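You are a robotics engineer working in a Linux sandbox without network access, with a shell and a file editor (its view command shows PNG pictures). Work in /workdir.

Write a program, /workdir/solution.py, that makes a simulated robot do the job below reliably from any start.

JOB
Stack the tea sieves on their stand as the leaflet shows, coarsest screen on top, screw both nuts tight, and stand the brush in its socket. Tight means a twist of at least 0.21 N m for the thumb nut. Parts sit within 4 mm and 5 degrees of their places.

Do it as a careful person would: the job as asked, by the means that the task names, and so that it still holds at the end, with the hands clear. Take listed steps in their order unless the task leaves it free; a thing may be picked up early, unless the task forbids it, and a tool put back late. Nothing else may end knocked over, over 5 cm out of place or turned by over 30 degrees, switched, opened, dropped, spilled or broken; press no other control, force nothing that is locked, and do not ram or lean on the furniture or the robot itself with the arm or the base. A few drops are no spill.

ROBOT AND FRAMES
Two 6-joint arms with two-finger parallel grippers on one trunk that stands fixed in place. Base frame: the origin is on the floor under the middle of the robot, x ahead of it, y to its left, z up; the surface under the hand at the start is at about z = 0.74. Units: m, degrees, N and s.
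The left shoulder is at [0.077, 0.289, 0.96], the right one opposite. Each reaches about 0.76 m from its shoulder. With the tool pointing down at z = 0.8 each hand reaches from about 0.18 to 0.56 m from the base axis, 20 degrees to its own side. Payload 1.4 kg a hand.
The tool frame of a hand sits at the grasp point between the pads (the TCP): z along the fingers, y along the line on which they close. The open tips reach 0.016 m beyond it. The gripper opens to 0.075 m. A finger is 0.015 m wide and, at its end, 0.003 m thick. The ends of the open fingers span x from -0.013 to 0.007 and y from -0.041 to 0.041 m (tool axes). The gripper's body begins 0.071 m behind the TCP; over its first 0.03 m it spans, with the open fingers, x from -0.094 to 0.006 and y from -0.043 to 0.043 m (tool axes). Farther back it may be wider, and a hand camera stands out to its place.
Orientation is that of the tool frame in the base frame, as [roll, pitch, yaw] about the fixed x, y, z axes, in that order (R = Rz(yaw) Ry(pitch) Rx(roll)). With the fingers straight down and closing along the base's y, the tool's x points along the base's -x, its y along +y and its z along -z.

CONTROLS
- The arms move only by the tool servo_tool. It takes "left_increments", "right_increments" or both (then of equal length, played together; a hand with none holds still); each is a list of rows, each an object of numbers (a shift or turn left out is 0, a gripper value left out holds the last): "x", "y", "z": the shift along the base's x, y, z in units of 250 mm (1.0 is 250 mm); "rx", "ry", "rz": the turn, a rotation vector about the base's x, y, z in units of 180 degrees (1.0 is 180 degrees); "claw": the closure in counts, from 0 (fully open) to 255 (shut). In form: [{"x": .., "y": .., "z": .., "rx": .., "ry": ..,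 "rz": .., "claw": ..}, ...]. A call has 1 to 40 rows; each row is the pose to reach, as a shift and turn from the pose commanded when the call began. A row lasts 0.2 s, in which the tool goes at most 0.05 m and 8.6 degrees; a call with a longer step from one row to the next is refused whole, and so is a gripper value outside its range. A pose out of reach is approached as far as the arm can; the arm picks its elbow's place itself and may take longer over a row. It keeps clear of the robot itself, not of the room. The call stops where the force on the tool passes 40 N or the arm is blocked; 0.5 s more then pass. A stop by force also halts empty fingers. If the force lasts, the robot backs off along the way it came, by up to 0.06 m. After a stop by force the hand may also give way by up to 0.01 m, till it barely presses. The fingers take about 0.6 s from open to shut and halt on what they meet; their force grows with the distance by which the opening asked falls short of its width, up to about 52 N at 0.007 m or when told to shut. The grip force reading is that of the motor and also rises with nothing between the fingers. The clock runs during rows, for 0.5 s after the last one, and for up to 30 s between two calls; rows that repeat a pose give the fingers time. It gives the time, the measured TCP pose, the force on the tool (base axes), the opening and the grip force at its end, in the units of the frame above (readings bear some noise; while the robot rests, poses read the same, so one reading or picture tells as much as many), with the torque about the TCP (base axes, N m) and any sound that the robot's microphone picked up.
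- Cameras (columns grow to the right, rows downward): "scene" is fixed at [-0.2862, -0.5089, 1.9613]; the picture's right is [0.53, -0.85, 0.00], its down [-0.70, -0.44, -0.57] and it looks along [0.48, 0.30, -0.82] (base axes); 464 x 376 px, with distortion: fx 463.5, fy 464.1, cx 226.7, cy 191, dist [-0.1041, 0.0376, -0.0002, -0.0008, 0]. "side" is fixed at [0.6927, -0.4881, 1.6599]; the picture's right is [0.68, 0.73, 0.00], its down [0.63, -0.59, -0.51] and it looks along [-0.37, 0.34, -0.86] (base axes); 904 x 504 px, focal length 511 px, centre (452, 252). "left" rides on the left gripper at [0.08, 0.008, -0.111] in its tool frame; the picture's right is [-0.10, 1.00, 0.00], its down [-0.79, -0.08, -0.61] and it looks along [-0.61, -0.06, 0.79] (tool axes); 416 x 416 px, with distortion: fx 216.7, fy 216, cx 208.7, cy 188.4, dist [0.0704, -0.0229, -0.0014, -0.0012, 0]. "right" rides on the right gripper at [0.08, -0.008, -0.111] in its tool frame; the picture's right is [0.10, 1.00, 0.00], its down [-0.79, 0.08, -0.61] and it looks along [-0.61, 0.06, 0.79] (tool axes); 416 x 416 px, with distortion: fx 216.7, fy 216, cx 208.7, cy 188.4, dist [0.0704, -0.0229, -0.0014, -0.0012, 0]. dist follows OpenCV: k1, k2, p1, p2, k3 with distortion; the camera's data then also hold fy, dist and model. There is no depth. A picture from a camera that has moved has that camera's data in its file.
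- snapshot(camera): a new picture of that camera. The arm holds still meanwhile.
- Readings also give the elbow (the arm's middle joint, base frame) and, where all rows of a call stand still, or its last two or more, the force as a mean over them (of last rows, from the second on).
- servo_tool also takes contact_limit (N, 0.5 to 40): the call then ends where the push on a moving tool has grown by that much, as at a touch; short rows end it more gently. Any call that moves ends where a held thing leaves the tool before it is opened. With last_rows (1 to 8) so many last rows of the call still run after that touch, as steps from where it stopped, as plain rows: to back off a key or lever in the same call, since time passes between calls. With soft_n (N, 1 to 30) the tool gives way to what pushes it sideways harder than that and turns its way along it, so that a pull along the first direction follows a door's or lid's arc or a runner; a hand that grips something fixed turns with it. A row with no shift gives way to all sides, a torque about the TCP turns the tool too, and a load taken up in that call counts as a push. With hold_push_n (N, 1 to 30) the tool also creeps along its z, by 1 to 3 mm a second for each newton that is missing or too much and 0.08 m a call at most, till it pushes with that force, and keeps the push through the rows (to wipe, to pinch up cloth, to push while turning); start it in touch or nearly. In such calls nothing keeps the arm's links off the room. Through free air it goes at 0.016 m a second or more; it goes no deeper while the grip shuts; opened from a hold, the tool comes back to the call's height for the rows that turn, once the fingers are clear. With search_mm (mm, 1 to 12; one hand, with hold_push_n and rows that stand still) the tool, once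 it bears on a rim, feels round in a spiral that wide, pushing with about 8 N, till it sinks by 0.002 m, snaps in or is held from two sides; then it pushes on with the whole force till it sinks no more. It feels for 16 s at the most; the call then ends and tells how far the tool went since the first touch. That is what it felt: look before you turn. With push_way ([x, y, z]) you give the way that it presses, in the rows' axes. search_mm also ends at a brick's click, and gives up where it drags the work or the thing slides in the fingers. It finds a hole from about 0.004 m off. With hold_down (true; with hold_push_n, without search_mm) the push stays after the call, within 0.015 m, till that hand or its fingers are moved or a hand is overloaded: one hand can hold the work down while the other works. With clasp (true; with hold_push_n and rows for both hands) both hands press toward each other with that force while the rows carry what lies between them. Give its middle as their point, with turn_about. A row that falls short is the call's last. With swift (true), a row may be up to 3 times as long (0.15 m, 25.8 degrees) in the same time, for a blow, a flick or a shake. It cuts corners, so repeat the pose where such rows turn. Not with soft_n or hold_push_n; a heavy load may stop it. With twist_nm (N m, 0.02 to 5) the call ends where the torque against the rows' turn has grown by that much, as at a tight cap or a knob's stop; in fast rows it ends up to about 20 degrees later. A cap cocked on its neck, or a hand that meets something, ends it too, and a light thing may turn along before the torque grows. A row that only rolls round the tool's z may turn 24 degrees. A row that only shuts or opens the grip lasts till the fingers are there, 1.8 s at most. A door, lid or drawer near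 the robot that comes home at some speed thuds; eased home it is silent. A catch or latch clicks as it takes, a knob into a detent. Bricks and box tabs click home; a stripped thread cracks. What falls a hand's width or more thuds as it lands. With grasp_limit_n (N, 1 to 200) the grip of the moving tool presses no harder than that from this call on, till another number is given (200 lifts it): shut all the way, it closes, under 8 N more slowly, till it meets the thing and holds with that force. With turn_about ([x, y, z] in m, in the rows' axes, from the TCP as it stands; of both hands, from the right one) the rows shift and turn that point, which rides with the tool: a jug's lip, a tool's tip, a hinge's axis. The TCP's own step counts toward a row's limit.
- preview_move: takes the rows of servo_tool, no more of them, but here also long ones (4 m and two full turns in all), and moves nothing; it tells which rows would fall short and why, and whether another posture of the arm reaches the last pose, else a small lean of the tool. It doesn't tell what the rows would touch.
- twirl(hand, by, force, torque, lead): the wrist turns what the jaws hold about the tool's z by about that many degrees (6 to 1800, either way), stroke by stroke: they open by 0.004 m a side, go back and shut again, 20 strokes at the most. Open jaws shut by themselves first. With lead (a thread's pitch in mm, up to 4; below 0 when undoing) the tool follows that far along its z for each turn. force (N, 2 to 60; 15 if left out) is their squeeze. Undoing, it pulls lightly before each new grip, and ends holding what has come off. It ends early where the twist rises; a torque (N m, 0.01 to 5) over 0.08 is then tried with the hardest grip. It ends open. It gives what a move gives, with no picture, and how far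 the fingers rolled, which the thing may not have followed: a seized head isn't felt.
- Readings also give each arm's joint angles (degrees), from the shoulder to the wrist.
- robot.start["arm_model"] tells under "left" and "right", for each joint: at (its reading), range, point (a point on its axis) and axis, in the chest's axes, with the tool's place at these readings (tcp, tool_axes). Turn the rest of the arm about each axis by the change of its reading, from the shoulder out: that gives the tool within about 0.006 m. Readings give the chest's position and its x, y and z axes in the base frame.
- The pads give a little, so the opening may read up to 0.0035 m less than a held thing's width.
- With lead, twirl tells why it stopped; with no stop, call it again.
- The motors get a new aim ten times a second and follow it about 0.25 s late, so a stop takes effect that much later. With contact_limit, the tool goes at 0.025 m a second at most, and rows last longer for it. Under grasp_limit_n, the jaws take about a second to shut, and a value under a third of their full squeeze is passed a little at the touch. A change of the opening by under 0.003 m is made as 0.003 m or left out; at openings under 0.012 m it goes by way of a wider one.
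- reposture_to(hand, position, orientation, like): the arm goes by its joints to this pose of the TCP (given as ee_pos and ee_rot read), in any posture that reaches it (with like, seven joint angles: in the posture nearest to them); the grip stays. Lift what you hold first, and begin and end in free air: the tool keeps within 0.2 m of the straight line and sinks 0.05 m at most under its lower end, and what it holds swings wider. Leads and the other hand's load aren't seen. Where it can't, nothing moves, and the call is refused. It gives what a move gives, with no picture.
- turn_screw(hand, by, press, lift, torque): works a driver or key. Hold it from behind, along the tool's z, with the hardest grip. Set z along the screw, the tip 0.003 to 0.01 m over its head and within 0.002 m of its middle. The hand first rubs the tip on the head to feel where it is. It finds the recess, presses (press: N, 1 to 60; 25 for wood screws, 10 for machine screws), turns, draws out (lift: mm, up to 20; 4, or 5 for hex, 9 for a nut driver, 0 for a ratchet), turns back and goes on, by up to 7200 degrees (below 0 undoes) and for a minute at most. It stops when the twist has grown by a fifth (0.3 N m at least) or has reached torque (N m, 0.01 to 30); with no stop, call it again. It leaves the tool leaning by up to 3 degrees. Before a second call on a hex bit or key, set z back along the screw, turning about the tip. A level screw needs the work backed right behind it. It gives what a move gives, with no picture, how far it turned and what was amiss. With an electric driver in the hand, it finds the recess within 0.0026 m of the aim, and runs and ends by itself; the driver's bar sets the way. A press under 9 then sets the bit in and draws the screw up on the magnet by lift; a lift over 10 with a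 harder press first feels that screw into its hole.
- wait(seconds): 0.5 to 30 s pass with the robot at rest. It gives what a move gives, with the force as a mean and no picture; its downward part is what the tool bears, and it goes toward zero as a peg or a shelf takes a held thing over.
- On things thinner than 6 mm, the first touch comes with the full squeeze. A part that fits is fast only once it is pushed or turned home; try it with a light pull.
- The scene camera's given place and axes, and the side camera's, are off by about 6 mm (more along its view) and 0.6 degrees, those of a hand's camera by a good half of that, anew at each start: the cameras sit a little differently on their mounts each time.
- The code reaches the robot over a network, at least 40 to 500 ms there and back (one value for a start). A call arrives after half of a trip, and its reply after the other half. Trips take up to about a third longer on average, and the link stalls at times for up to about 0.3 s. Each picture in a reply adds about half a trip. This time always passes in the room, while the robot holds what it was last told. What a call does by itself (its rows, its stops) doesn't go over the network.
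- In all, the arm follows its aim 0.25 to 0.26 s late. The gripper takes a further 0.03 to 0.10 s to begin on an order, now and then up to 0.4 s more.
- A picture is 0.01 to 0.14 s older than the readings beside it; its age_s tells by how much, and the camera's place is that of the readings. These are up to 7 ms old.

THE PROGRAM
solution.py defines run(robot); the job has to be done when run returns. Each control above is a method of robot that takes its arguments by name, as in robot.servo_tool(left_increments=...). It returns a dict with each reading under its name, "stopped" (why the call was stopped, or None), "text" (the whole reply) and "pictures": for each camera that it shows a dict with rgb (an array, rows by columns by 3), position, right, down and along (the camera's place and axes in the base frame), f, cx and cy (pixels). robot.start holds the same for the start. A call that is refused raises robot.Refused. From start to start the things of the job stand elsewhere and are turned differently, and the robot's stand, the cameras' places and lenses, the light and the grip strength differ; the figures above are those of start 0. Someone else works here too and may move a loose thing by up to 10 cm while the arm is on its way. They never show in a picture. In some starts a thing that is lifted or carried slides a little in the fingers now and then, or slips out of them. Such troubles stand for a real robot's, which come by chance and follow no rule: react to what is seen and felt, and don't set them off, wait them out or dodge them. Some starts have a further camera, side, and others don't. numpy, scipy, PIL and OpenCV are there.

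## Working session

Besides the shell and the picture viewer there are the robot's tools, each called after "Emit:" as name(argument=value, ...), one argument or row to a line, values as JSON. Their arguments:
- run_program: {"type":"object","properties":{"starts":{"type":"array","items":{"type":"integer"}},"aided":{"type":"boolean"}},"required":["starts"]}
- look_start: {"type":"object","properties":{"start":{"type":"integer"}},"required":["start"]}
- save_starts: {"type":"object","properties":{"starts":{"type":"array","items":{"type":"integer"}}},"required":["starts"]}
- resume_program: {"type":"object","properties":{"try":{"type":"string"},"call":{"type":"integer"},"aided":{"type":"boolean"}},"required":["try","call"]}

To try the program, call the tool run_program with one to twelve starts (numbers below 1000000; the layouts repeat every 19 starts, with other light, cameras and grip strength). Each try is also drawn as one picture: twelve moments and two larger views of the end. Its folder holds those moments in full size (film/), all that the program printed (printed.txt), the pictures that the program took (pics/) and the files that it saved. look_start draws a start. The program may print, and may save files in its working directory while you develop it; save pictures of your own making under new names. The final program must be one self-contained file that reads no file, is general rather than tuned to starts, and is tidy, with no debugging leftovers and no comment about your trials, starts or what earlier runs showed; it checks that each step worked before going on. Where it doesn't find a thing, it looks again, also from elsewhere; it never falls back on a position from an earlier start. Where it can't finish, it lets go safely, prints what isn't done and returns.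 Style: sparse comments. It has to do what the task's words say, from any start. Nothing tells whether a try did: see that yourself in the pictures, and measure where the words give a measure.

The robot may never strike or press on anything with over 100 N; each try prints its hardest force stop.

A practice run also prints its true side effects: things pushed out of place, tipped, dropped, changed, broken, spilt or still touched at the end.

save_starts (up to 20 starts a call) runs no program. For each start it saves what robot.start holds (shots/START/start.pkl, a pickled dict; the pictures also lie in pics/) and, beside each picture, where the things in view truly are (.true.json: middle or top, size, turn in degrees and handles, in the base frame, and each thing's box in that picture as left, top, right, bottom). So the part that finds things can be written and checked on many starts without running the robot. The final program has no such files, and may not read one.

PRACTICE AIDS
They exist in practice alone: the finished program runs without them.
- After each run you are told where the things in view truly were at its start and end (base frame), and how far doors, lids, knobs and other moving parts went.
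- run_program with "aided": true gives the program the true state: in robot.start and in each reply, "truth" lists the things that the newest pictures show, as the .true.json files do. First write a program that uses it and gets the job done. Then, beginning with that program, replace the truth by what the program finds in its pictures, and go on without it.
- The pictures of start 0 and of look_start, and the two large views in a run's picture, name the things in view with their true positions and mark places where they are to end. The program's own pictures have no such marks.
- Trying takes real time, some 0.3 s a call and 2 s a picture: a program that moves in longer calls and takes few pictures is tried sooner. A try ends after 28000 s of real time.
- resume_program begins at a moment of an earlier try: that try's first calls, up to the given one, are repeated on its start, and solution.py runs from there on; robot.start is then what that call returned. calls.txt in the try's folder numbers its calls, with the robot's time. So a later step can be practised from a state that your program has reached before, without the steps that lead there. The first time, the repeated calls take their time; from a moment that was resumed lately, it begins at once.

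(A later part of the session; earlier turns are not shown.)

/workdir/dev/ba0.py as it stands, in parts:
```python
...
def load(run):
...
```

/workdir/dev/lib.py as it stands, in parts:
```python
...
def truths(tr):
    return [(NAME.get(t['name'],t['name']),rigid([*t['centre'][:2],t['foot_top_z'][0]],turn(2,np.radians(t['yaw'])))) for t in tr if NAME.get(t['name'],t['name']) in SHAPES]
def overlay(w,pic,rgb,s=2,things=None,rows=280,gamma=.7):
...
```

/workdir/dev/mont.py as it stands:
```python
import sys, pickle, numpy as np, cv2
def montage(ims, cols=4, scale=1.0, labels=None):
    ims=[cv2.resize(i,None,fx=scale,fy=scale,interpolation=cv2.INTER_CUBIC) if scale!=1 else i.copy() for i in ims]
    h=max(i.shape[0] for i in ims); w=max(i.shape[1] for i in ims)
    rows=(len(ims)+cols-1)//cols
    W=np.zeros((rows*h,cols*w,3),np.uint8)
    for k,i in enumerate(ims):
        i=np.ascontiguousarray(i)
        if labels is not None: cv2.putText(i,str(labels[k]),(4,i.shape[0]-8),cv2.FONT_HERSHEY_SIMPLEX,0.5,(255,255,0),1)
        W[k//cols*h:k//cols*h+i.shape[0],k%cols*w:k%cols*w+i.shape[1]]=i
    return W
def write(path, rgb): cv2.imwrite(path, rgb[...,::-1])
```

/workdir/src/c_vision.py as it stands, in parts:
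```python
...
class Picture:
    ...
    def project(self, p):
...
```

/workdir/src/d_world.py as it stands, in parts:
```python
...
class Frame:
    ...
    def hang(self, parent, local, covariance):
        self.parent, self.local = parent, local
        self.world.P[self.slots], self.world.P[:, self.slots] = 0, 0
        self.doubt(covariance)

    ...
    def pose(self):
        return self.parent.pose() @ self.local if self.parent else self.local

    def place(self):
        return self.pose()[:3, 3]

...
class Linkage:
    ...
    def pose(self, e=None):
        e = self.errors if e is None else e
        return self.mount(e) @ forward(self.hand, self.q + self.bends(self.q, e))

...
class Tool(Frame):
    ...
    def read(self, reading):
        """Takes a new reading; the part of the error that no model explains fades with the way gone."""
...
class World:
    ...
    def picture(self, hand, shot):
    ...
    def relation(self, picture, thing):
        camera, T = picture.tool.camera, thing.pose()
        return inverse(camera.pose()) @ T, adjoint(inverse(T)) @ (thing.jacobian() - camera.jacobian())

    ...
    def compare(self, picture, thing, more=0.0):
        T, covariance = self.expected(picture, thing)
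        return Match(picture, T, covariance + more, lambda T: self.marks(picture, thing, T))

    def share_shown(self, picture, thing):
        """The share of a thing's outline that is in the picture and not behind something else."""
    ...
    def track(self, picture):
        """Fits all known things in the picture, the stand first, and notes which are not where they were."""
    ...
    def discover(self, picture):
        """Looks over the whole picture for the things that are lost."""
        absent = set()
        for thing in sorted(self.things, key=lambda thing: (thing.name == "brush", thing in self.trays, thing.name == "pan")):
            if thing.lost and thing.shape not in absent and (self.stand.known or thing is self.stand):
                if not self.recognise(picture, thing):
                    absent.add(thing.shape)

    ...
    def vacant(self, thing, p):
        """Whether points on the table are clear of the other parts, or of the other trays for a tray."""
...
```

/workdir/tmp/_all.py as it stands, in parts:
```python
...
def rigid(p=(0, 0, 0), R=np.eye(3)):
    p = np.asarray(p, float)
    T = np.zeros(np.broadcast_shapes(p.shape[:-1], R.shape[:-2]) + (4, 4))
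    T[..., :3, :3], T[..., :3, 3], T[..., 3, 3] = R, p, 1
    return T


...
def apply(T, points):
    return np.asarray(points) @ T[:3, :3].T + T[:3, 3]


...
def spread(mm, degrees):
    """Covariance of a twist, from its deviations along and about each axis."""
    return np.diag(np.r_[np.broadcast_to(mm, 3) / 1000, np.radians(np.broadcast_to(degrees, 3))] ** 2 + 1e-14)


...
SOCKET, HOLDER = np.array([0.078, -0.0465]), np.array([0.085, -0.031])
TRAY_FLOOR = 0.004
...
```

```bash
cd /workdir; sed -n 300,560p src/g_job.py; cat dev/devrun.py dev/spy.py dev/full.py
```

```text
        def target(height, off=0.0, play=0.0003):
            base = seat.pose(play) @ rolled(roll)
            return shifted(nearest_turning(thing, base, inverse(thing.local), near), off + UP * height)

        def depth():
            return seat.entry + hand.miss(target(0))[2]

        for attempt in range(12):
            way = turn(2, yaw_of(near) + 2.4 * (attempt - 1))[:, 0]
            off = -0.002 * way * (attempt > 0)
            if attempt % 4 == 0 and (attempt or not stacked):
                self.peep(hand)
            self.sight_stand(hand)
            if np.linalg.norm(hand.miss(target(0))[:2]) > 0.008 or depth() > -0.008:
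                hand.follow([target(seat.entry + OVER)])
            hand.lower(target(seat.entry + 0.011, off), 0.002, 2)
            hand.look()
            hand.lower(target(seat.entry + 0.004, off), 0.0007, 4)
            hand.nudge(UP * min(depth() - 0.008, -0.003))
            self.note("touch", hand, seat)
            if depth() < entered:
                pressed, before = hand.aim, hand.pose()
                hand.nudge(0.009 * (way if attempt else unit(hand.miss(target(0)) * (1, 1, 0))) - 0.001 * UP, 0.002)
                self.note("drag", hand, seat)
                hand.nudge((pressed - hand.aim + 0.7 * (hand.pose() - before))[:3, 3] * (1, 1, 0) - 0.002 * UP)
                self.note("back", hand, seat)
            if depth() > entered:
                for _ in range(2):
                    miss = hand.miss(target(last, play=0.001)) * (stacked, stacked, 1)
                    if np.hypot(miss[0], miss[1]) > 0.001 or miss[2] < -0.001:
                        hand.nudge(np.clip(miss, (-0.003, -0.003, -1), (0.003, 0.003, 0)), 0.004)
                        self.note("down", hand, seat)
                if depth() > seat.entry - last - max(0.002, 0.15 * seat.entry):
                    return
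            hand.follow([raised(hand.pose(), max(depth(), 0) + 0.01), target(seat.entry + OVER)])
        raise Trouble("the %s doesn't go into its place" % thing.name)

    def note(self, *a):
        pass

    def inspect(self, hand, thing, seat):
        """Sees whether a thing that was let go sits in its seat, from other sides too if it doesn't seem to."""
        self.settle(thing, seat, spread((1, 1, 1.2), 0.8))
        hand.look()
        for hand, T in self.viewpoints(thing.place() + UP * thing.shape.height, 0.2, 3):
            if thing.seen and seat.holds(thing):
                break
            self.look_from(hand, T)
        thing.lost = not thing.seen

    def settle(self, thing, seat, covariance):
        off = np.clip(seat.offset(thing)[:3, 3] * (1, 1, 0), -0.0012, 0.0012)
        yaw = np.pi * (not thing.shape.round and seat.offset(thing)[0, 0] < 0)
        thing.hang(self.stand, inverse(self.stand.pose()) @ seat.pose() @ rigid(off, turn(2, yaw)), covariance)

    def recover(self):
        """Gets both hands empty and clear of the parts."""
        for hand in self.hands:
            if hand.room().gap(hand.pose()[None])[0] < 0.02:
                hand.rise(0.04)
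            if hand.load:
                hand.look()
                thing = hand.load
                places = [place for place in self.free_places(thing)
                          if self.seatings(hand, thing, place, inverse(thing.local), hand.grasp.opening)]
                self.put_down(hand, places[-1] if places else Seat(None, self.homes[thing]))

    def persist(self, step, *arguments):
        """Tries a step again after trouble."""
        for left in range(7, -1, -1):
            try:
                if left < 7:
                    self.recover()
                return step(*arguments)
            except Trouble as trouble:
                if not left or "can't be found" in str(trouble):
                    raise
                print("Trying again, as", trouble)

    def install(self, thing, seat):
        self.find(self.stand)
        self.find(thing)
        if not seat.holds(thing):
            if not self.plans(thing, resting(thing), seat):
                self.relay(thing, seat)
            for _, hand, grasp, near in self.plans(thing, resting(thing), seat)[:1]:
                self.pick(hand, thing, grasp, near)
                self.insert(hand, seat, self.carry(hand, seat))
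                hand.let_go()
                hand.rise(0.04)
                self.inspect(hand, thing, seat)
        if not seat.holds(thing):
            raise Trouble("the %s doesn't sit right" % thing.name)
        self.settle(thing, seat, spread((0.7, 0.7, 0.4), 0.3))


# ---------------------------------------------------------------- screwing a nut down

THREAD, MOST_TURNS = 0.00125, 10
LOOSE, FIRM = 0.044, 0.0245
TIGHT, SNUG = 0.21, 0.34


class Screwing:
    """Strokes of one hand about a stud's axis, with the tool tilted so that the arm can reach."""

    def __init__(self, fitter, nut, seat):
        self.fitter, self.nut, self.seat = fitter, nut, seat
        self.turned, self.frictions = 0.0, [0.12]
        self.hand = self.grasp = None
        self.low = self.high = 0.0

    def plan(self):
        """Chooses the hand and the tilt that allow the longest stroke."""
        best, bearings = -np.inf, np.radians(np.arange(0, 360, 4))
        for hand, grasp in itertools.product(self.fitter.hands, grasps("nut")):
            poses = self.seat.pose() @ rigid(R=turn(2, bearings)) @ grasp.pose
            room = Room(self.fitter.world, hand.name, LOOSE, without=(self.nut,))
            worth = room.worth(poses, (NUT_SEAT - THREAD_TOP, 0, 0.012), apply(inverse(grasp.pose), UP * 0.016))
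            for span in re.finditer("1{5,}", "".join("01"[int(w > 0.2)] for w in np.tile(worth, 2))):
                middle, half = 2 * (span.start() + span.end() - 1), min(2 * (len(span.group()) - 1), 60)
                value = half + 15 * grasp.liking - 20 * np.linalg.norm(hand.miss(poses[0]))
                if value > best:
                    best, self.hand, self.grasp, self.low, self.high = value, hand, grasp, middle - half, middle + half
        if best == -np.inf:
            raise Trouble("no hand can turn the nut")

    def place(self):
        sunk = min(self.turned / 360 * THREAD, THREAD_TOP - NUT_SEAT)
        return raised(self.seat.local, -sunk)

    def pose(self, bearing, dz=0.0):
        return self.fitter.stand.pose() @ self.place() @ rigid(UP * dz, turn(2, np.radians(bearing))) @ self.grasp.pose

    def bearing(self):
        middle = (self.low + self.high) / 2
        return middle + np.degrees(wrap(yaw_of(self.hand.pose() @ inverse(self.pose(middle)))))

    def swing(self, to, opening, dz=0.0, **options):
        """Sets the opening and turns to a bearing."""
        start = self.bearing()
        way = np.linspace(start, to, int(abs(to - start) / 8.2) + 2)[1:]
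        return self.hand.play([self.hand.aim] + [self.hand.command(self.pose(b, dz)) for b in way], opening, **options)

    def torque(self):
        return self.hand.torque_about(self.seat.pose()[:3, 3])

    def look(self):
        self.nut.hang(self.fitter.stand, self.place(), spread((0.3, 0.3, 2), 0.5))
        self.fitter.sight_stand(self.hand)

    def work(self):
        self.fitter.find(self.fitter.stand)
        self.plan()
        hand, middle = self.hand, (self.low + self.high) / 2
        self.fitter.make_way_for(hand)
        hand.travel(self.pose(middle, 0.025), LOOSE)
        self.look()
        hand.grip(LOOSE)
        hand.lower(self.pose(middle), 0.002)
        for stroke in itertools.count():
            if self.turned > 360 * MOST_TURNS:
                raise Trouble("the nut doesn't come tight")
            if not self.swing(self.high, LOOSE):
                raise Trouble("the %s hand was stopped at the nut" % hand.name)
            if stroke % 4 == 0:
                self.look()
            free = self.swing(self.low, FIRM, -0.003 if self.turned < 720 else -0.001, twist_nm=0.18)
            self.note("stroke")
            if abs(hand.tool.opening - self.grasp.width) > 0.002:
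                hand.grip(LOOSE)
                raise Trouble("the fingers lost the nut")
            self.turned += self.high - self.bearing()
            if free and self.torque() < np.median(self.frictions) + 0.13 and self.turned < 360 * 7:
                self.frictions.append(self.torque())
            elif self.tighten():
                self.turned = 360 * (THREAD_TOP - NUT_SEAT) / THREAD
                hand.rise(0.03)
                self.look()
                return

    def tighten(self):
        """Turns in small steps with the hardest grip; tells whether the twist got well beyond tight."""
        hand, friction, best = self.hand, max(np.median(self.frictions), 0.08), 0.0
        for _ in range(3):
            bearing = min((self.low + self.high) / 2 + 20, self.high)
            self.swing(bearing, LOOSE)
            self.look()
            hand.lower(self.pose(bearing), 0.0012, 2)
            hand.grip(0)
            twists = [0.0]
            while bearing > self.low and best < SNUG and twists[-1] > max(twists) - 0.15:
                step = 3 if twists[-1] > 0.08 or best > 0.1 else 6
                bearing, self.turned = bearing - step, self.turned + step
                hand.play([hand.command(self.pose(bearing))] * 2)
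                twists.append(self.torque() - friction)
                best = max(best, min(twists[-2:]))
                self.note("wring")
                if len(twists) > 4 and best < 0.1:
                    break
            hand.grip(LOOSE)
            if not 0.1 < best < SNUG:
                break
        return best > TIGHT + 0.03

    def note(self, what):
        pass


# ---------------------------------------------------------------- the job

def steps(fitter):
    """What is to be done, in order: a description, a method and its arguments."""
    stand, pan, *rings, fine, medium, coarse, lid, bar, nut, other_nut, brush = fitter.world.parts

    def placing(thing, z, entry, at=(0, 0), below=None):
        return "place the " + thing.name, fitter.install, thing, Seat(stand, rigid((*at, z)), entry, below)

    todo = [placing(pan, PLATE, 0.0045)]
    for rim_height, below, ring, sieve in zip(RIMS, [pan, *rings], rings, (fine, medium, coarse)):
        todo.append(placing(ring, rim_height - SKIRT, SKIRT, below=below))
        todo.append(placing(sieve, rim_height - SKIRT + LEDGE, ring.shape.height - LEDGE, below=ring))
    todo.append(placing(lid, RIMS[3] - SKIRT, SKIRT, below=rings[2]))
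    todo.append(placing(bar, BAR_SEAT, STUD_TIP - BAR_SEAT))
    for thing, stud in zip((nut, other_nut), STUDS):
        todo.append(placing(thing, THREAD_TOP, STUD_TIP - THREAD_TOP, stud))
        todo.append(("screw the nut tight", Screwing(fitter, thing, todo[-1][3]).work))
    todo.append(placing(brush, SOCKET_FLOOR, SOCKET_TOP - SOCKET_FLOOR, SOCKET))
    return todo


def withdraw(fitter):
    """Sets down what is held and takes both hands out of the way."""
    for step in [fitter.recover] * 2 + [lambda hand=hand: fitter.park(hand) for hand in fitter.hands]:
        try:
            step()
        except Trouble as trouble:
            print("While withdrawing,", trouble)


def run(robot):
    fitter = Fitter(robot)
    todo = steps(fitter)
    try:
        fitter.survey()
        while todo:
            fitter.persist(*todo[0][1:])
            todo.pop(0)
        print("Done: the sieves are stacked, both nuts are tight and the brush stands in its socket.")
    except (Trouble, robot.Refused) as trouble:
        print("Stopped, as %s. Not done: %s." % (trouble, "; ".join(step[0] for step in todo)))
    withdraw(fitter)


import pickle, io, time, traceback, sys
class Logged:
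    def __init__(s, robot):
        s.robot, s.start, s.Refused, s.log, s.marks = robot, robot.start, robot.Refused, [('start', {}, robot.start)], {}
    def __getattr__(s, name):
        def call(**kw):
            r = getattr(s.robot, name)(**kw); s.log.append((name, kw, r)); return r
        return call
class _P(pickle.Pickler):
    def persistent_id(s, o):
        if isinstance(o, Logged) or type(o).__name__ == 'Replay': return ('robot',)
        if isinstance(o, type) and globals().get(o.__name__) is o and o.__name__ != 'Rotation': return ('class', o.__name__)
        if isinstance(o, Shape):
            for k, v in SHAPES.items():
                if v is o: return ('shape', k)
def freeze(job):
    f = io.BytesIO(); _P(f).dump((job, RANDOM.bit_generator.state)); return f.getvalue()
def thaw(data, robot):
    class U(pickle.Unpickler):
        def persistent_load(s, i): return robot if i[0] == 'robot' else globals()[i[1]] if i[0] == 'class' else SHAPES[i[1]]
    job, RANDOM.bit_generator.state = U(io.BytesIO(data)).load()
    return job
def run(robot):
    R = Logged(robot); t0 = time.time()
    try: main(R)
    except Exception: traceback.print_exc(file=sys.stdout)
    finally:
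        pickle.dump((R.log, R.marks), open('log.pkl', 'wb')); print('calls', len(R.log) - 1, 'real', round(time.time() - t0))
def mark(R, job):
    R.marks[len(R.log) - 1] = freeze(job); print('mark', len(R.log) - 1)
def resumed(R, run, call):
    return thaw(pickle.load(open(f'/workdir/runs/{run}/log.pkl', 'rb'))[1][call], R)


# ---- dev logging
def _truth(robot):
    for e in robot.log[::-1]:
        if e[2].get('truth'): return e[2]['truth']
    return []
def truth_near(hand, thing):
    key = thing.name.split()[0]
    tr = [t for t in _truth(hand.robot) if key in t['name'] and 'tray' not in t['name']]
    if not tr: return ''
    t = min(tr, key=lambda t: np.linalg.norm(np.array(t['centre']) - thing.place() - UP * thing.shape.height / 2))
    return 'T', *[round(1e3 * x) for x in t['centre']], t['yaw'], t['tilt']
def _wrap(cls, name, after, before=None):
    f = getattr(cls, name)
    def g(*a, **k):
        if before: before(*a, **k)
        r = f(*a, **k)
        if after: after(r, *a, **k)
        return r
    setattr(cls, name, g)
def _n(hand): return '@%d' % (len(hand.robot.log) - 1)
def _q(t): return '%.2f%s' % (t.match.quality, '' if t.seen else '!') if t.match else '-'
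def _az(T): return round(np.degrees(wrap(yaw_of(T) - np.pi)))
def _off(seat, t):
    T = seat.offset(t); return '%s tilt %.1f' % (np.round(T[:3, 3] * 1e3, 1), tilt_of(T))
_wrap(Fitter, 'pick', lambda r, job, hand, thing, *a: print('  ', _n(hand), 'held', hand.tool.opening, _q(thing), 'tilt %.1f' % tilt_of(thing.pose()), truth_near(hand, thing)),
      lambda job, hand, thing, g, near: print(_n(hand), thing.name, hand.name, np.round(thing.place() * 1e3), 'tilt', round(180 - tilt_of(g.pose)), 'az', _az(near)))
_wrap(Fitter, 'carry', lambda r, job, hand, seat: print('  ', _n(hand), 'over', _off(seat, hand.load), 'az', _az(hand.pose()), 'roll', r))
Fitter.note = lambda job, what, hand, seat: print('     ', _n(hand), what, _off(seat, hand.load), _q(hand.load), _q(job.stand), truth_near(hand, hand.load), hand.reply[hand.name + '_ft_force'][2])
_wrap(Fitter, 'inspect', lambda r, job, hand, t, seat: print('  ', _n(hand), 'left', seat.holds(t), _off(seat, t), _q(t), _q(job.stand), truth_near(hand, t)))
_wrap(Fitter, 'find', None, lambda job, t: t.lost and print(_n(job.hands[0]), 'find', t.name))
_wrap(Fitter, 'survey', lambda r, job: print(_n(job.hands[0]), 'survey, unknown:', [t.name for t in job.world.things if not t.known]))
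_wrap(Screwing, 'plan', lambda r, s: print(_n(s.hand), 'screw', s.hand.name, 'tilt', round(180 - tilt_of(s.grasp.pose)), s.low, s.high))
Screwing.note = lambda s, what: print('     ', _n(s.hand), what, round(s.turned), 'M %.2f' % s.torque(), 'b %.0f' % s.bearing(), np.round(s.hand.miss(s.pose(s.bearing())) * -1e3, 1), s.hand.tool.opening, _q(s.nut), truth_near(s.hand, s.nut), (s.hand.reply['stopped'] or '')[30:60])
def carry_on(R, fitter, todo):
    try:
        while todo:
            mark(R, (fitter, todo)); fitter.persist(*todo[0][1:]); todo.pop(0)
        print('DONE')
    except Trouble as trouble:
        print("STOPPED, as %s. Not done: %d" % (trouble, len(todo)))
    withdraw(fitter)
    again = [l for l in sys.stdout.lines if l.startswith('Trying')] if hasattr(sys.stdout, 'lines') else []
def main(R):
    np.set_printoptions(precision=1, suppress=True)
    fitter = Fitter(R); todo = steps(fitter); fitter.survey()
    carry_on(R, fitter, todo)
```

View /workdir/start0/pics/000_side.png

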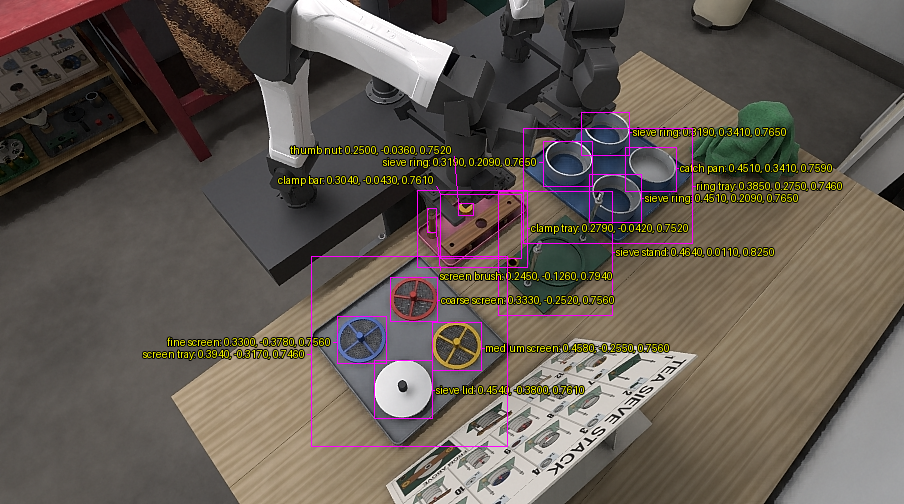

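```bash
cd /workdir; cat dev/t10.py dev/t7.py dev/rp.py dev/lib.py dev/tr.py; ls runs | tail -20; ls tmp | head -80
```

```text
"""t10.py RUN...: survey on logged pictures with the present code."""
exec(open('/workdir/dev/lib.py').read())
IM=[];LB=[]
for run in sys.argv[1:]:
    L=pickle.load(open(f'runs/{run}/log.pkl','rb')); L,M=L if isinstance(L,tuple) else (L,{}); w=World(L[0][2]); t0=time.time()
    end=min(M) if M else 99
    tr=truths([t for t in L[0][2]['truth'] if 'yaw' in t]); out=[]
    for k,e in enumerate(L[:max(end,12)+1]):
        if e[0]!='snapshot': continue
        h=e[1]['camera']; shot=e[2]['pictures'][h]; pic=w.picture(h,shot); w.track(pic); before=[t for t in w.things if not t.known]; w.discover(pic)
        out+=[f"{k}:{t.name}({t.match.quality:.2f},{t.match.likeness:.2f})" for t in before if t.known and (t in w.trays or t.name=='brush')]
        out+=[f"{k}:{t.name}!{t.match.quality:.2f}" for t in w.things if t.missed]
        if k in (4,8): IM.append(overlay(w,pic,shot['rgb'],1,rows=262)); LB.append(run[4:]+f' {k}')
    off=w.stand.place()-[T for n,T in tr if n=='stand'][0][:3,3]
    err=[(t.name,min([np.linalg.norm(t.place()-off-T[:3,3]) for n,T in tr if n==t.name]+[9])) for t in w.known()]
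    print(run,round(time.time()-t0),'s unknown',[t.name for t in w.things if not t.known],'off',[(n,round(d*1e3)) for n,d in err if d>.009],*out,flush=True)
write('tmp/a.png',montage(IM,4,1,LB))
exec(open('/workdir/dev/lib.py').read())
import json
class Rb: pass
def fake(s):
    st=pickle.load(open(f'shots/{s}/start.pkl','rb')); r=Rb(); r.start=st; job=Fitter(r); w=job.world
    tr={}
    for f in glob.glob(f'shots/{s}/pics/*.true.json'):
        d=json.load(open(f)); d=d if isinstance(d,list) else d['things']
        for t in d: tr[(t['name'],round(t['centre'][0],2),round(t['centre'][1],2))]=t
    tr=truths(tr.values())
    for t in w.things:
        names=[n for n,T in tr]
        if t.name in names: t.hang(None,tr.pop(names.index(t.name))[1],spread(1,1)); t.known=True; t.lost=False; w.back=max(w.back,t.place()[0]+.1)
    return job,w
az=lambda T: round(np.degrees(wrap(yaw_of(T)-np.pi)))
if __name__=='__main__':
  for n,s in enumerate(map(int,sys.argv[1:])):
    job,w=fake(s); t0=time.time(); out=[]; T=w.things
    if os.environ.get('E'):
        rng=np.random.default_rng(int(os.environ['E'])*100+s)
        for h in job.hands: L=h.tool.parent; L.errors=L.errors+rng.standard_normal(15)*np.sqrt(np.diag(w.P)[L.slots])
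    for step in steps(job):
        if len(step)==2:
            sc=step[1].__self__
            try: sc.plan(); out.append(f"screw:{sc.hand.name[0]}{round(180-tilt_of(sc.grasp.pose))}/{sc.high-sc.low}")
            except Trouble: out.append('SCREW:NONE')
            continue
        _,_,t,seat=step
        if t.known:
            P=job.plans(t,resting(t),seat); job.homes[t]=resting(t); tag=''
            if not P:
                legs=[]
                for place in job.free_places(t):
                    second=job.plans(t,place.pose(),seat); first=second and job.plans(t,resting(t),place)
                    if first: legs.append((min(first[0][0],second[0][0]),place))
                if legs: t.hang(None,max(legs,key=lambda l:l[0])[1].pose(),spread(1,1)); P=job.plans(t,resting(t),seat); tag='RELAY'
            if not P: out.append(t.name.upper()+':NONE')
            else:
                _,hand,g,pose=P[0]
                r0=hand.room(g.opening).route(view_pose(hand,PARK),raised(pose,.04))
                t.shape=SHAPES[t.name]; t.hang(hand.tool,inverse(g.pose),spread(1,1)); hand.load=t
                t1=time.time()
                for n,(wo,Tt,roll) in enumerate(job.seatings(hand,t,seat,g.pose,g.opening)[:6]):
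                    r=hand.room(g.width).route(raised(pose,.035),raised(Tt,seat.entry+OVER))
                    if r: break
                if tag or wo<.8 or roll or not r0 or not r or n or os.environ.get('V'): out.append(f"{t.name.split()[0]}:{tag}{hand.name[0]}{round(180-tilt_of(g.pose))}/{az(pose)}>{az(Tt)} w{wo:.1f} {'roll%d '%roll if roll else ''}r{len(r0) if r0 else 'NONE'},{len(r) if r else 'NONE'}{'(%d)'%n if n else ''}"+(' %.0fs'%(time.time()-t1) if time.time()-t1>3 else ''))
                hand.load=None
        t.shape=SHAPES[t.name]; t.hang(w.stand,seat.local,spread(1,1))
    print('==',s,round(time.time()-t0),'s',' | '.join(out),flush=True)
"""Replays a run with its own solution.py: rp.py RUN [first call] [last call] [scale] -> tmp/a.png; env CODE=file replays other code."""
import sys,os,pickle,io,contextlib
sys.path.insert(0,'/workdir/dev')
from mont import montage, write
RUN=sys.argv[1]; arg=lambda k,d: float(sys.argv[k]) if len(sys.argv)>k else d
FIRST,LAST,SCALE=int(arg(2,0)),int(arg(3,1e6)),arg(4,1.3)
_src=open(os.environ.get('CODE',f'/workdir/runs/{RUN}/solution.py')).read()
exec(compile(_src,'solution.py','exec'))
np.set_printoptions(precision=2,suppress=True,linewidth=170)
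_lib=open('/workdir/dev/lib.py').read(); exec(_lib[_lib.index('NAME='):])
LOG,MARKS=pickle.load(open(f'/workdir/runs/{RUN}/log.pkl','rb'))
class End(BaseException): pass
class Replay:
    Refused=type('Refused',(Exception,),{})
    def __init__(s): s.start=LOG[0][2]; s.log=[LOG[0]]; s.marks={}
    def __getattr__(s,name):
        def call(**kw):
            k=len(s.log)
            if k>=len(LOG) or k>LAST: raise End()
            if LOG[k][0]!=name: print('DIVERGED at',k,name,LOG[k][0]); raise End()
            s.log.append(LOG[k]); return LOG[k][2]
        return call
R=Replay(); IMS=[]; LB=[]; SNAPS=[]
_track=World.track
def track(w,pic,*a,**k):
    r=_track(w,pic,*a,**k); k=len(R.log)-1; globals()['W']=w
    if k>=FIRST and LOG[k][0]=='snapshot':
        shot=LOG[k][2]['pictures'][LOG[k][1]['camera']]
        IMS.append(overlay(w,pic,shot['rgb'],SCALE,rows=262) if not os.environ.get('RAW') else cv2.resize((255*(shot['rgb'][:262]/255)**.7).astype(np.uint8),None,fx=SCALE,fy=SCALE,interpolation=cv2.INTER_CUBIC)); LB.append(k)
        if 'HOOK' in globals(): HOOK(w,pic,k)
        if os.environ.get('V'): print(' @',k,' '.join(f'{t.name}:{t.match.quality:.2f}/{t.match.likeness:.2f}/{t.match.surprise:.0f}/{t.match.count}{"" if t.seen else "!"}' for t in w.things if t.match and t.match.count))
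    return r
World.track=track
if os.environ.get('HOOK'): exec(open(os.environ['HOOK']).read())
try:
    with contextlib.redirect_stdout(io.StringIO() if os.environ.get('Q') else sys.stdout): main(R)
except End: pass
except Trouble as e: print('Trouble',e)
if 'DONE' in globals(): DONE()
if IMS and not os.environ.get('NOPIC'): write('/workdir/tmp/a.png',montage(IMS[-int(os.environ.get('N',12)):],int(1700//(416*SCALE)),1,LB[-int(os.environ.get('N',12)):]))
import glob,os,sys,pickle,time
sys.path.insert(0,'/workdir/dev')
from mont import montage, write
open('/workdir/tmp/_all.py','w').write(''.join(open(f).read() for f in sorted(glob.glob('/workdir/src/*.py'))))
exec(compile(open('/workdir/tmp/_all.py').read(),'/workdir/tmp/_all.py','exec'))
np.set_printoptions(precision=2,suppress=True,linewidth=170)
NAME={'sieve stand':'stand','catch pan':'pan','sieve ring':'ring','sieve lid':'lid','clamp bar':'bar','thumb nut':'nut','screen brush':'brush'}
def truths(tr):
    return [(NAME.get(t['name'],t['name']),rigid([*t['centre'][:2],t['foot_top_z'][0]],turn(2,np.radians(t['yaw'])))) for t in tr if NAME.get(t['name'],t['name']) in SHAPES]
def overlay(w,pic,rgb,s=2,things=None,rows=280,gamma=.7):
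    im=cv2.resize((255*(rgb/255)**gamma).astype(np.uint8),None,fx=s,fy=s,interpolation=cv2.INTER_CUBIC)
    cs,_=cv2.findContours(pic.clear,cv2.RETR_LIST,cv2.CHAIN_APPROX_SIMPLE)
    cv2.drawContours(im,[(c*s).astype(np.int32) for c in cs],-1,(255,0,255),1)
    for t in things or w.known():
        T=w.relation(pic,t)[0]; m=w.marks(pic,t,T)
        for p in pic.project(apply(T,m[:,:3])): cv2.circle(im,tuple(np.round(((p+.5)*s-.5)*8).astype(int)),5,(0,255,255),-1,cv2.LINE_AA,3)
    return im[:int(rows*s)]
"""tr.py RUN: prints when things on the table truly moved while no hand held them (aided runs)."""
import pickle,numpy as np,sys
for run in sys.argv[1:]:
    LOG,M=pickle.load(open(f'/workdir/runs/{run}/log.pkl','rb')); print('==',run)
    known=[]; hs=[]; first=set()
    for k,(n,kw,r) in enumerate(LOG):
        if 'left_ee_pos' in r: hs=[(np.array(r[h+'_ee_pos']),r[h+'_grip_width'],r[h+'_grasp_force']) for h in ('left','right')]
        for t in r.get('truth') or []:
            if 'yaw' not in t or 'leaflet' in t['name']: continue
            c=np.array(t['centre'])
            if any(m[0]==t['name'] and np.linalg.norm(m[1]-c)<.003 for m in known): continue
            d,w,f=min((np.linalg.norm(h[0]-c),h[1],h[2]) for h in hs)
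            if 'stand' in t['name']: stand=c
            if d<.08 and f>5 and 'tray' not in t['name'] and 'stand' not in t['name']: continue
            known.append((t['name'],c))
            if k>12 and ('stand' in t['name'] or np.linalg.norm((c-stand)[:2])>.095 or t.get('tilt',0)>4): print(' ',k,t['name'],np.round(c*1e3),t['yaw'],t.get('tilt'),'hand %.3f'%d)
007_start12
008_start0
009_start0
009_start12
010_start12
011_start12
012_start12
013_start0
014_start0
015_start0
016_start0
017_start0
018_start19
018_start21
018_start22
018_start24
018_start28
018_start30
018_start35
018_start36
_all.py
a.png
b.png
ba_002_start1.pkl
bb0.pkl
bb16.pkl
bb17.pkl
bb2.pkl
bb3.pkl
bb5.pkl
bb8.pkl
bb9.pkl
bb_002_start1.pkl
h.py
hook.py
keep_018_start19.pkl
keep_018_start21.pkl
keep_018_start22.pkl
keep_018_start24.pkl
keep_018_start28.pkl
keep_018_start30.pkl
keep_018_start35.pkl
keep_018_start36.pkl
leaf.png
o1
o1.py
o1.txt
o2
o2.txt
parts.png
scenes0.png
scenes1.png
shape0.txt
shape16.txt
shape17.txt
shape2.txt
shape3.txt
shape5.txt
shape8.txt
shape9.txt
sides.png
src_ctx3
src_ctx4
t2.pkl
t7a.txt
t7b.txt
x.py
```

```bash
cd /workdir; export OMP_NUM_THREADS=1; cat > tmp/x.py <<'EOF'
exec(open('/workdir/dev/lib.py').read())
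IM=[];LB=[]
for run in sys.argv[1:]:
    L,M=pickle.load(open(f'runs/{run}/log.pkl','rb')); w=World(L[0][2])
    tr=truths([t for t in L[0][2]['truth'] if 'yaw' in t])
    for k,e in enumerate(L[:max(min(M),12)+1]):
        if e[0]!='snapshot': continue
        h=e[1]['camera']; shot=e[2]['pictures'][h]; pic=w.picture(h,shot); w.track(pic); w.discover(pic)
        b=w.parts[-1]; ct=w.trays[2]
        if ct.known and b.lost:
            b.hang(None,ct.pose()@rigid((*HOLDER,TRAY_FLOOR)),spread((4,4,.7),(.3,.3,0)))
            m=w.compare(pic,b); 
            print(run,k,'q %.2f l %.2f n %d shown %.2f'%(m.quality,m.likeness,m.count,w.share_shown(pic,b)),m.twist*1e3,w.vacant(b,b.place()[None]))
            if m.count>10:
                im=overlay(w,pic,shot['rgb'],4,things=[b,ct],rows=416); uv=(pic.project(apply(w.relation(pic,b)[0],[[0,0,.05]]))[0]*4).astype(int)
                x0=np.clip(uv[0]-200,0,im.shape[1]-400); y0=np.clip(uv[1]-200,0,im.shape[0]-400); IM.append(im[y0:y0+400,x0:x0+400]); LB.append(run[4:]+f' {k}')
    print([ (n,T[:3,3]) for n,T in tr if n in('brush','clamp tray')])
write('tmp/a.png',montage(IM[:16],4,1,LB[:16]))
EOF
python tmp/x.py 018_start19 018_start35 018_start22 018_start24
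```

```text
018_start19 6 q 0.00 l 0.00 n 0 shown 0.18 [0. 0. 0. 0. 0. 0.] [ True]
018_start19 8 q 0.00 l 0.00 n 0 shown 0.00 [0. 0. 0. 0. 0. 0.] [ True]
018_start19 10 q 0.00 l 0.00 n 0 shown 0.00 [0. 0. 0. 0. 0. 0.] [ True]
018_start19 12 q 0.00 l 0.00 n 0 shown 0.00 [0. 0. 0. 0. 0. 0.] [ True]
[('brush', array([ 0.24, -0.13,  0.74])), ('clamp tray', array([ 0.28, -0.04,  0.74]))]
018_start35 6 q 0.00 l 0.00 n 0 shown 0.25 [0. 0. 0. 0. 0. 0.] [ True]
018_start35 8 q 0.00 l 0.00 n 0 shown 0.00 [0. 0. 0. 0. 0. 0.] [ True]
018_start35 10 q 0.00 l 0.00 n 0 shown 0.00 [0. 0. 0. 0. 0. 0.] [ True]
018_start35 12 q 0.00 l 0.00 n 0 shown 0.00 [0. 0. 0. 0. 0. 0.] [ True]
018_start35 14 q 0.00 l 0.00 n 0 shown 0.00 [0. 0. 0. 0. 0. 0.] [ True]
018_start35 16 q 0.52 l 0.20 n 10 shown 0.53 [ 0.79 -0.44  0.    0.03  0.06 -0.25] [ True]
018_start35 18 q 0.00 l 0.00 n 0 shown 0.00 [0. 0. 0. 0. 0. 0.] [ True]
018_start35 20 q 0.00 l 0.00 n 0 shown 0.18 [0. 0. 0. 0. 0. 0.] [ True]
018_start35 22 q 0.00 l 0.00 n 0 shown 0.00 [0. 0. 0. 0. 0. 0.] [ True]
018_start35 24 q 0.00 l 0.00 n 0 shown 0.00 [0. 0. 0. 0. 0. 0.] [ True]
[('brush', array([ 0.2 , -0.05,  0.74])), ('clamp tray', array([0.23, 0.03, 0.74]))]
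018_start22 2 q 0.00 l 0.00 n 0 shown 0.40 [0. 0. 0. 0. 0. 0.] [ True]
018_start22 4 q 0.14 l -0.09 n 13 shown 0.55 [ -0.42  -8.08  -0.04  -0.15   0.03 -11.71] [ True]
018_start22 6 q 0.13 l 0.04 n 15 shown 0.50 [ 7.77  9.37  0.05  0.27 -0.09  6.37] [ True]
018_start22 8 q 0.00 l 0.00 n 0 shown 0.55 [0. 0. 0. 0. 0. 0.] [ True]
018_start22 10 q 0.28 l 0.13 n 18 shown 0.57 [-1.   18.85  0.08 -0.37 -0.24  2.44] [ True]
[('brush', array([ 0.3 , -0.01,  0.74])), ('clamp tray', array([0.33, 0.08, 0.74]))]
018_start24 2 q 1.00 l 0.27 n 17 shown 0.57 [-5.39 -2.45 -0.1  -0.33  0.55  0.94] [ True]
018_start24 4 q 0.93 l 0.26 n 14 shown 0.50 [ 4.12 -3.31  0.03 -0.57 -0.33 -4.78] [ True]
018_start24 6 q 1.00 l 0.21 n 12 shown 0.55 [ 0.78  1.52  0.04 -0.69 -0.62  0.02] [ True]
018_start24 8 q 0.00 l 0.00 n 0 shown 0.37 [0. 0. 0. 0. 0. 0.] [ True]
018_start24 10 q 0.00 l 0.00 n 0 shown 0.00 [0. 0. 0. 0. 0. 0.] [ True]
[('brush', array([ 0.41, -0.03,  0.74])), ('clamp tray', array([0.43, 0.05, 0.74]))]
```

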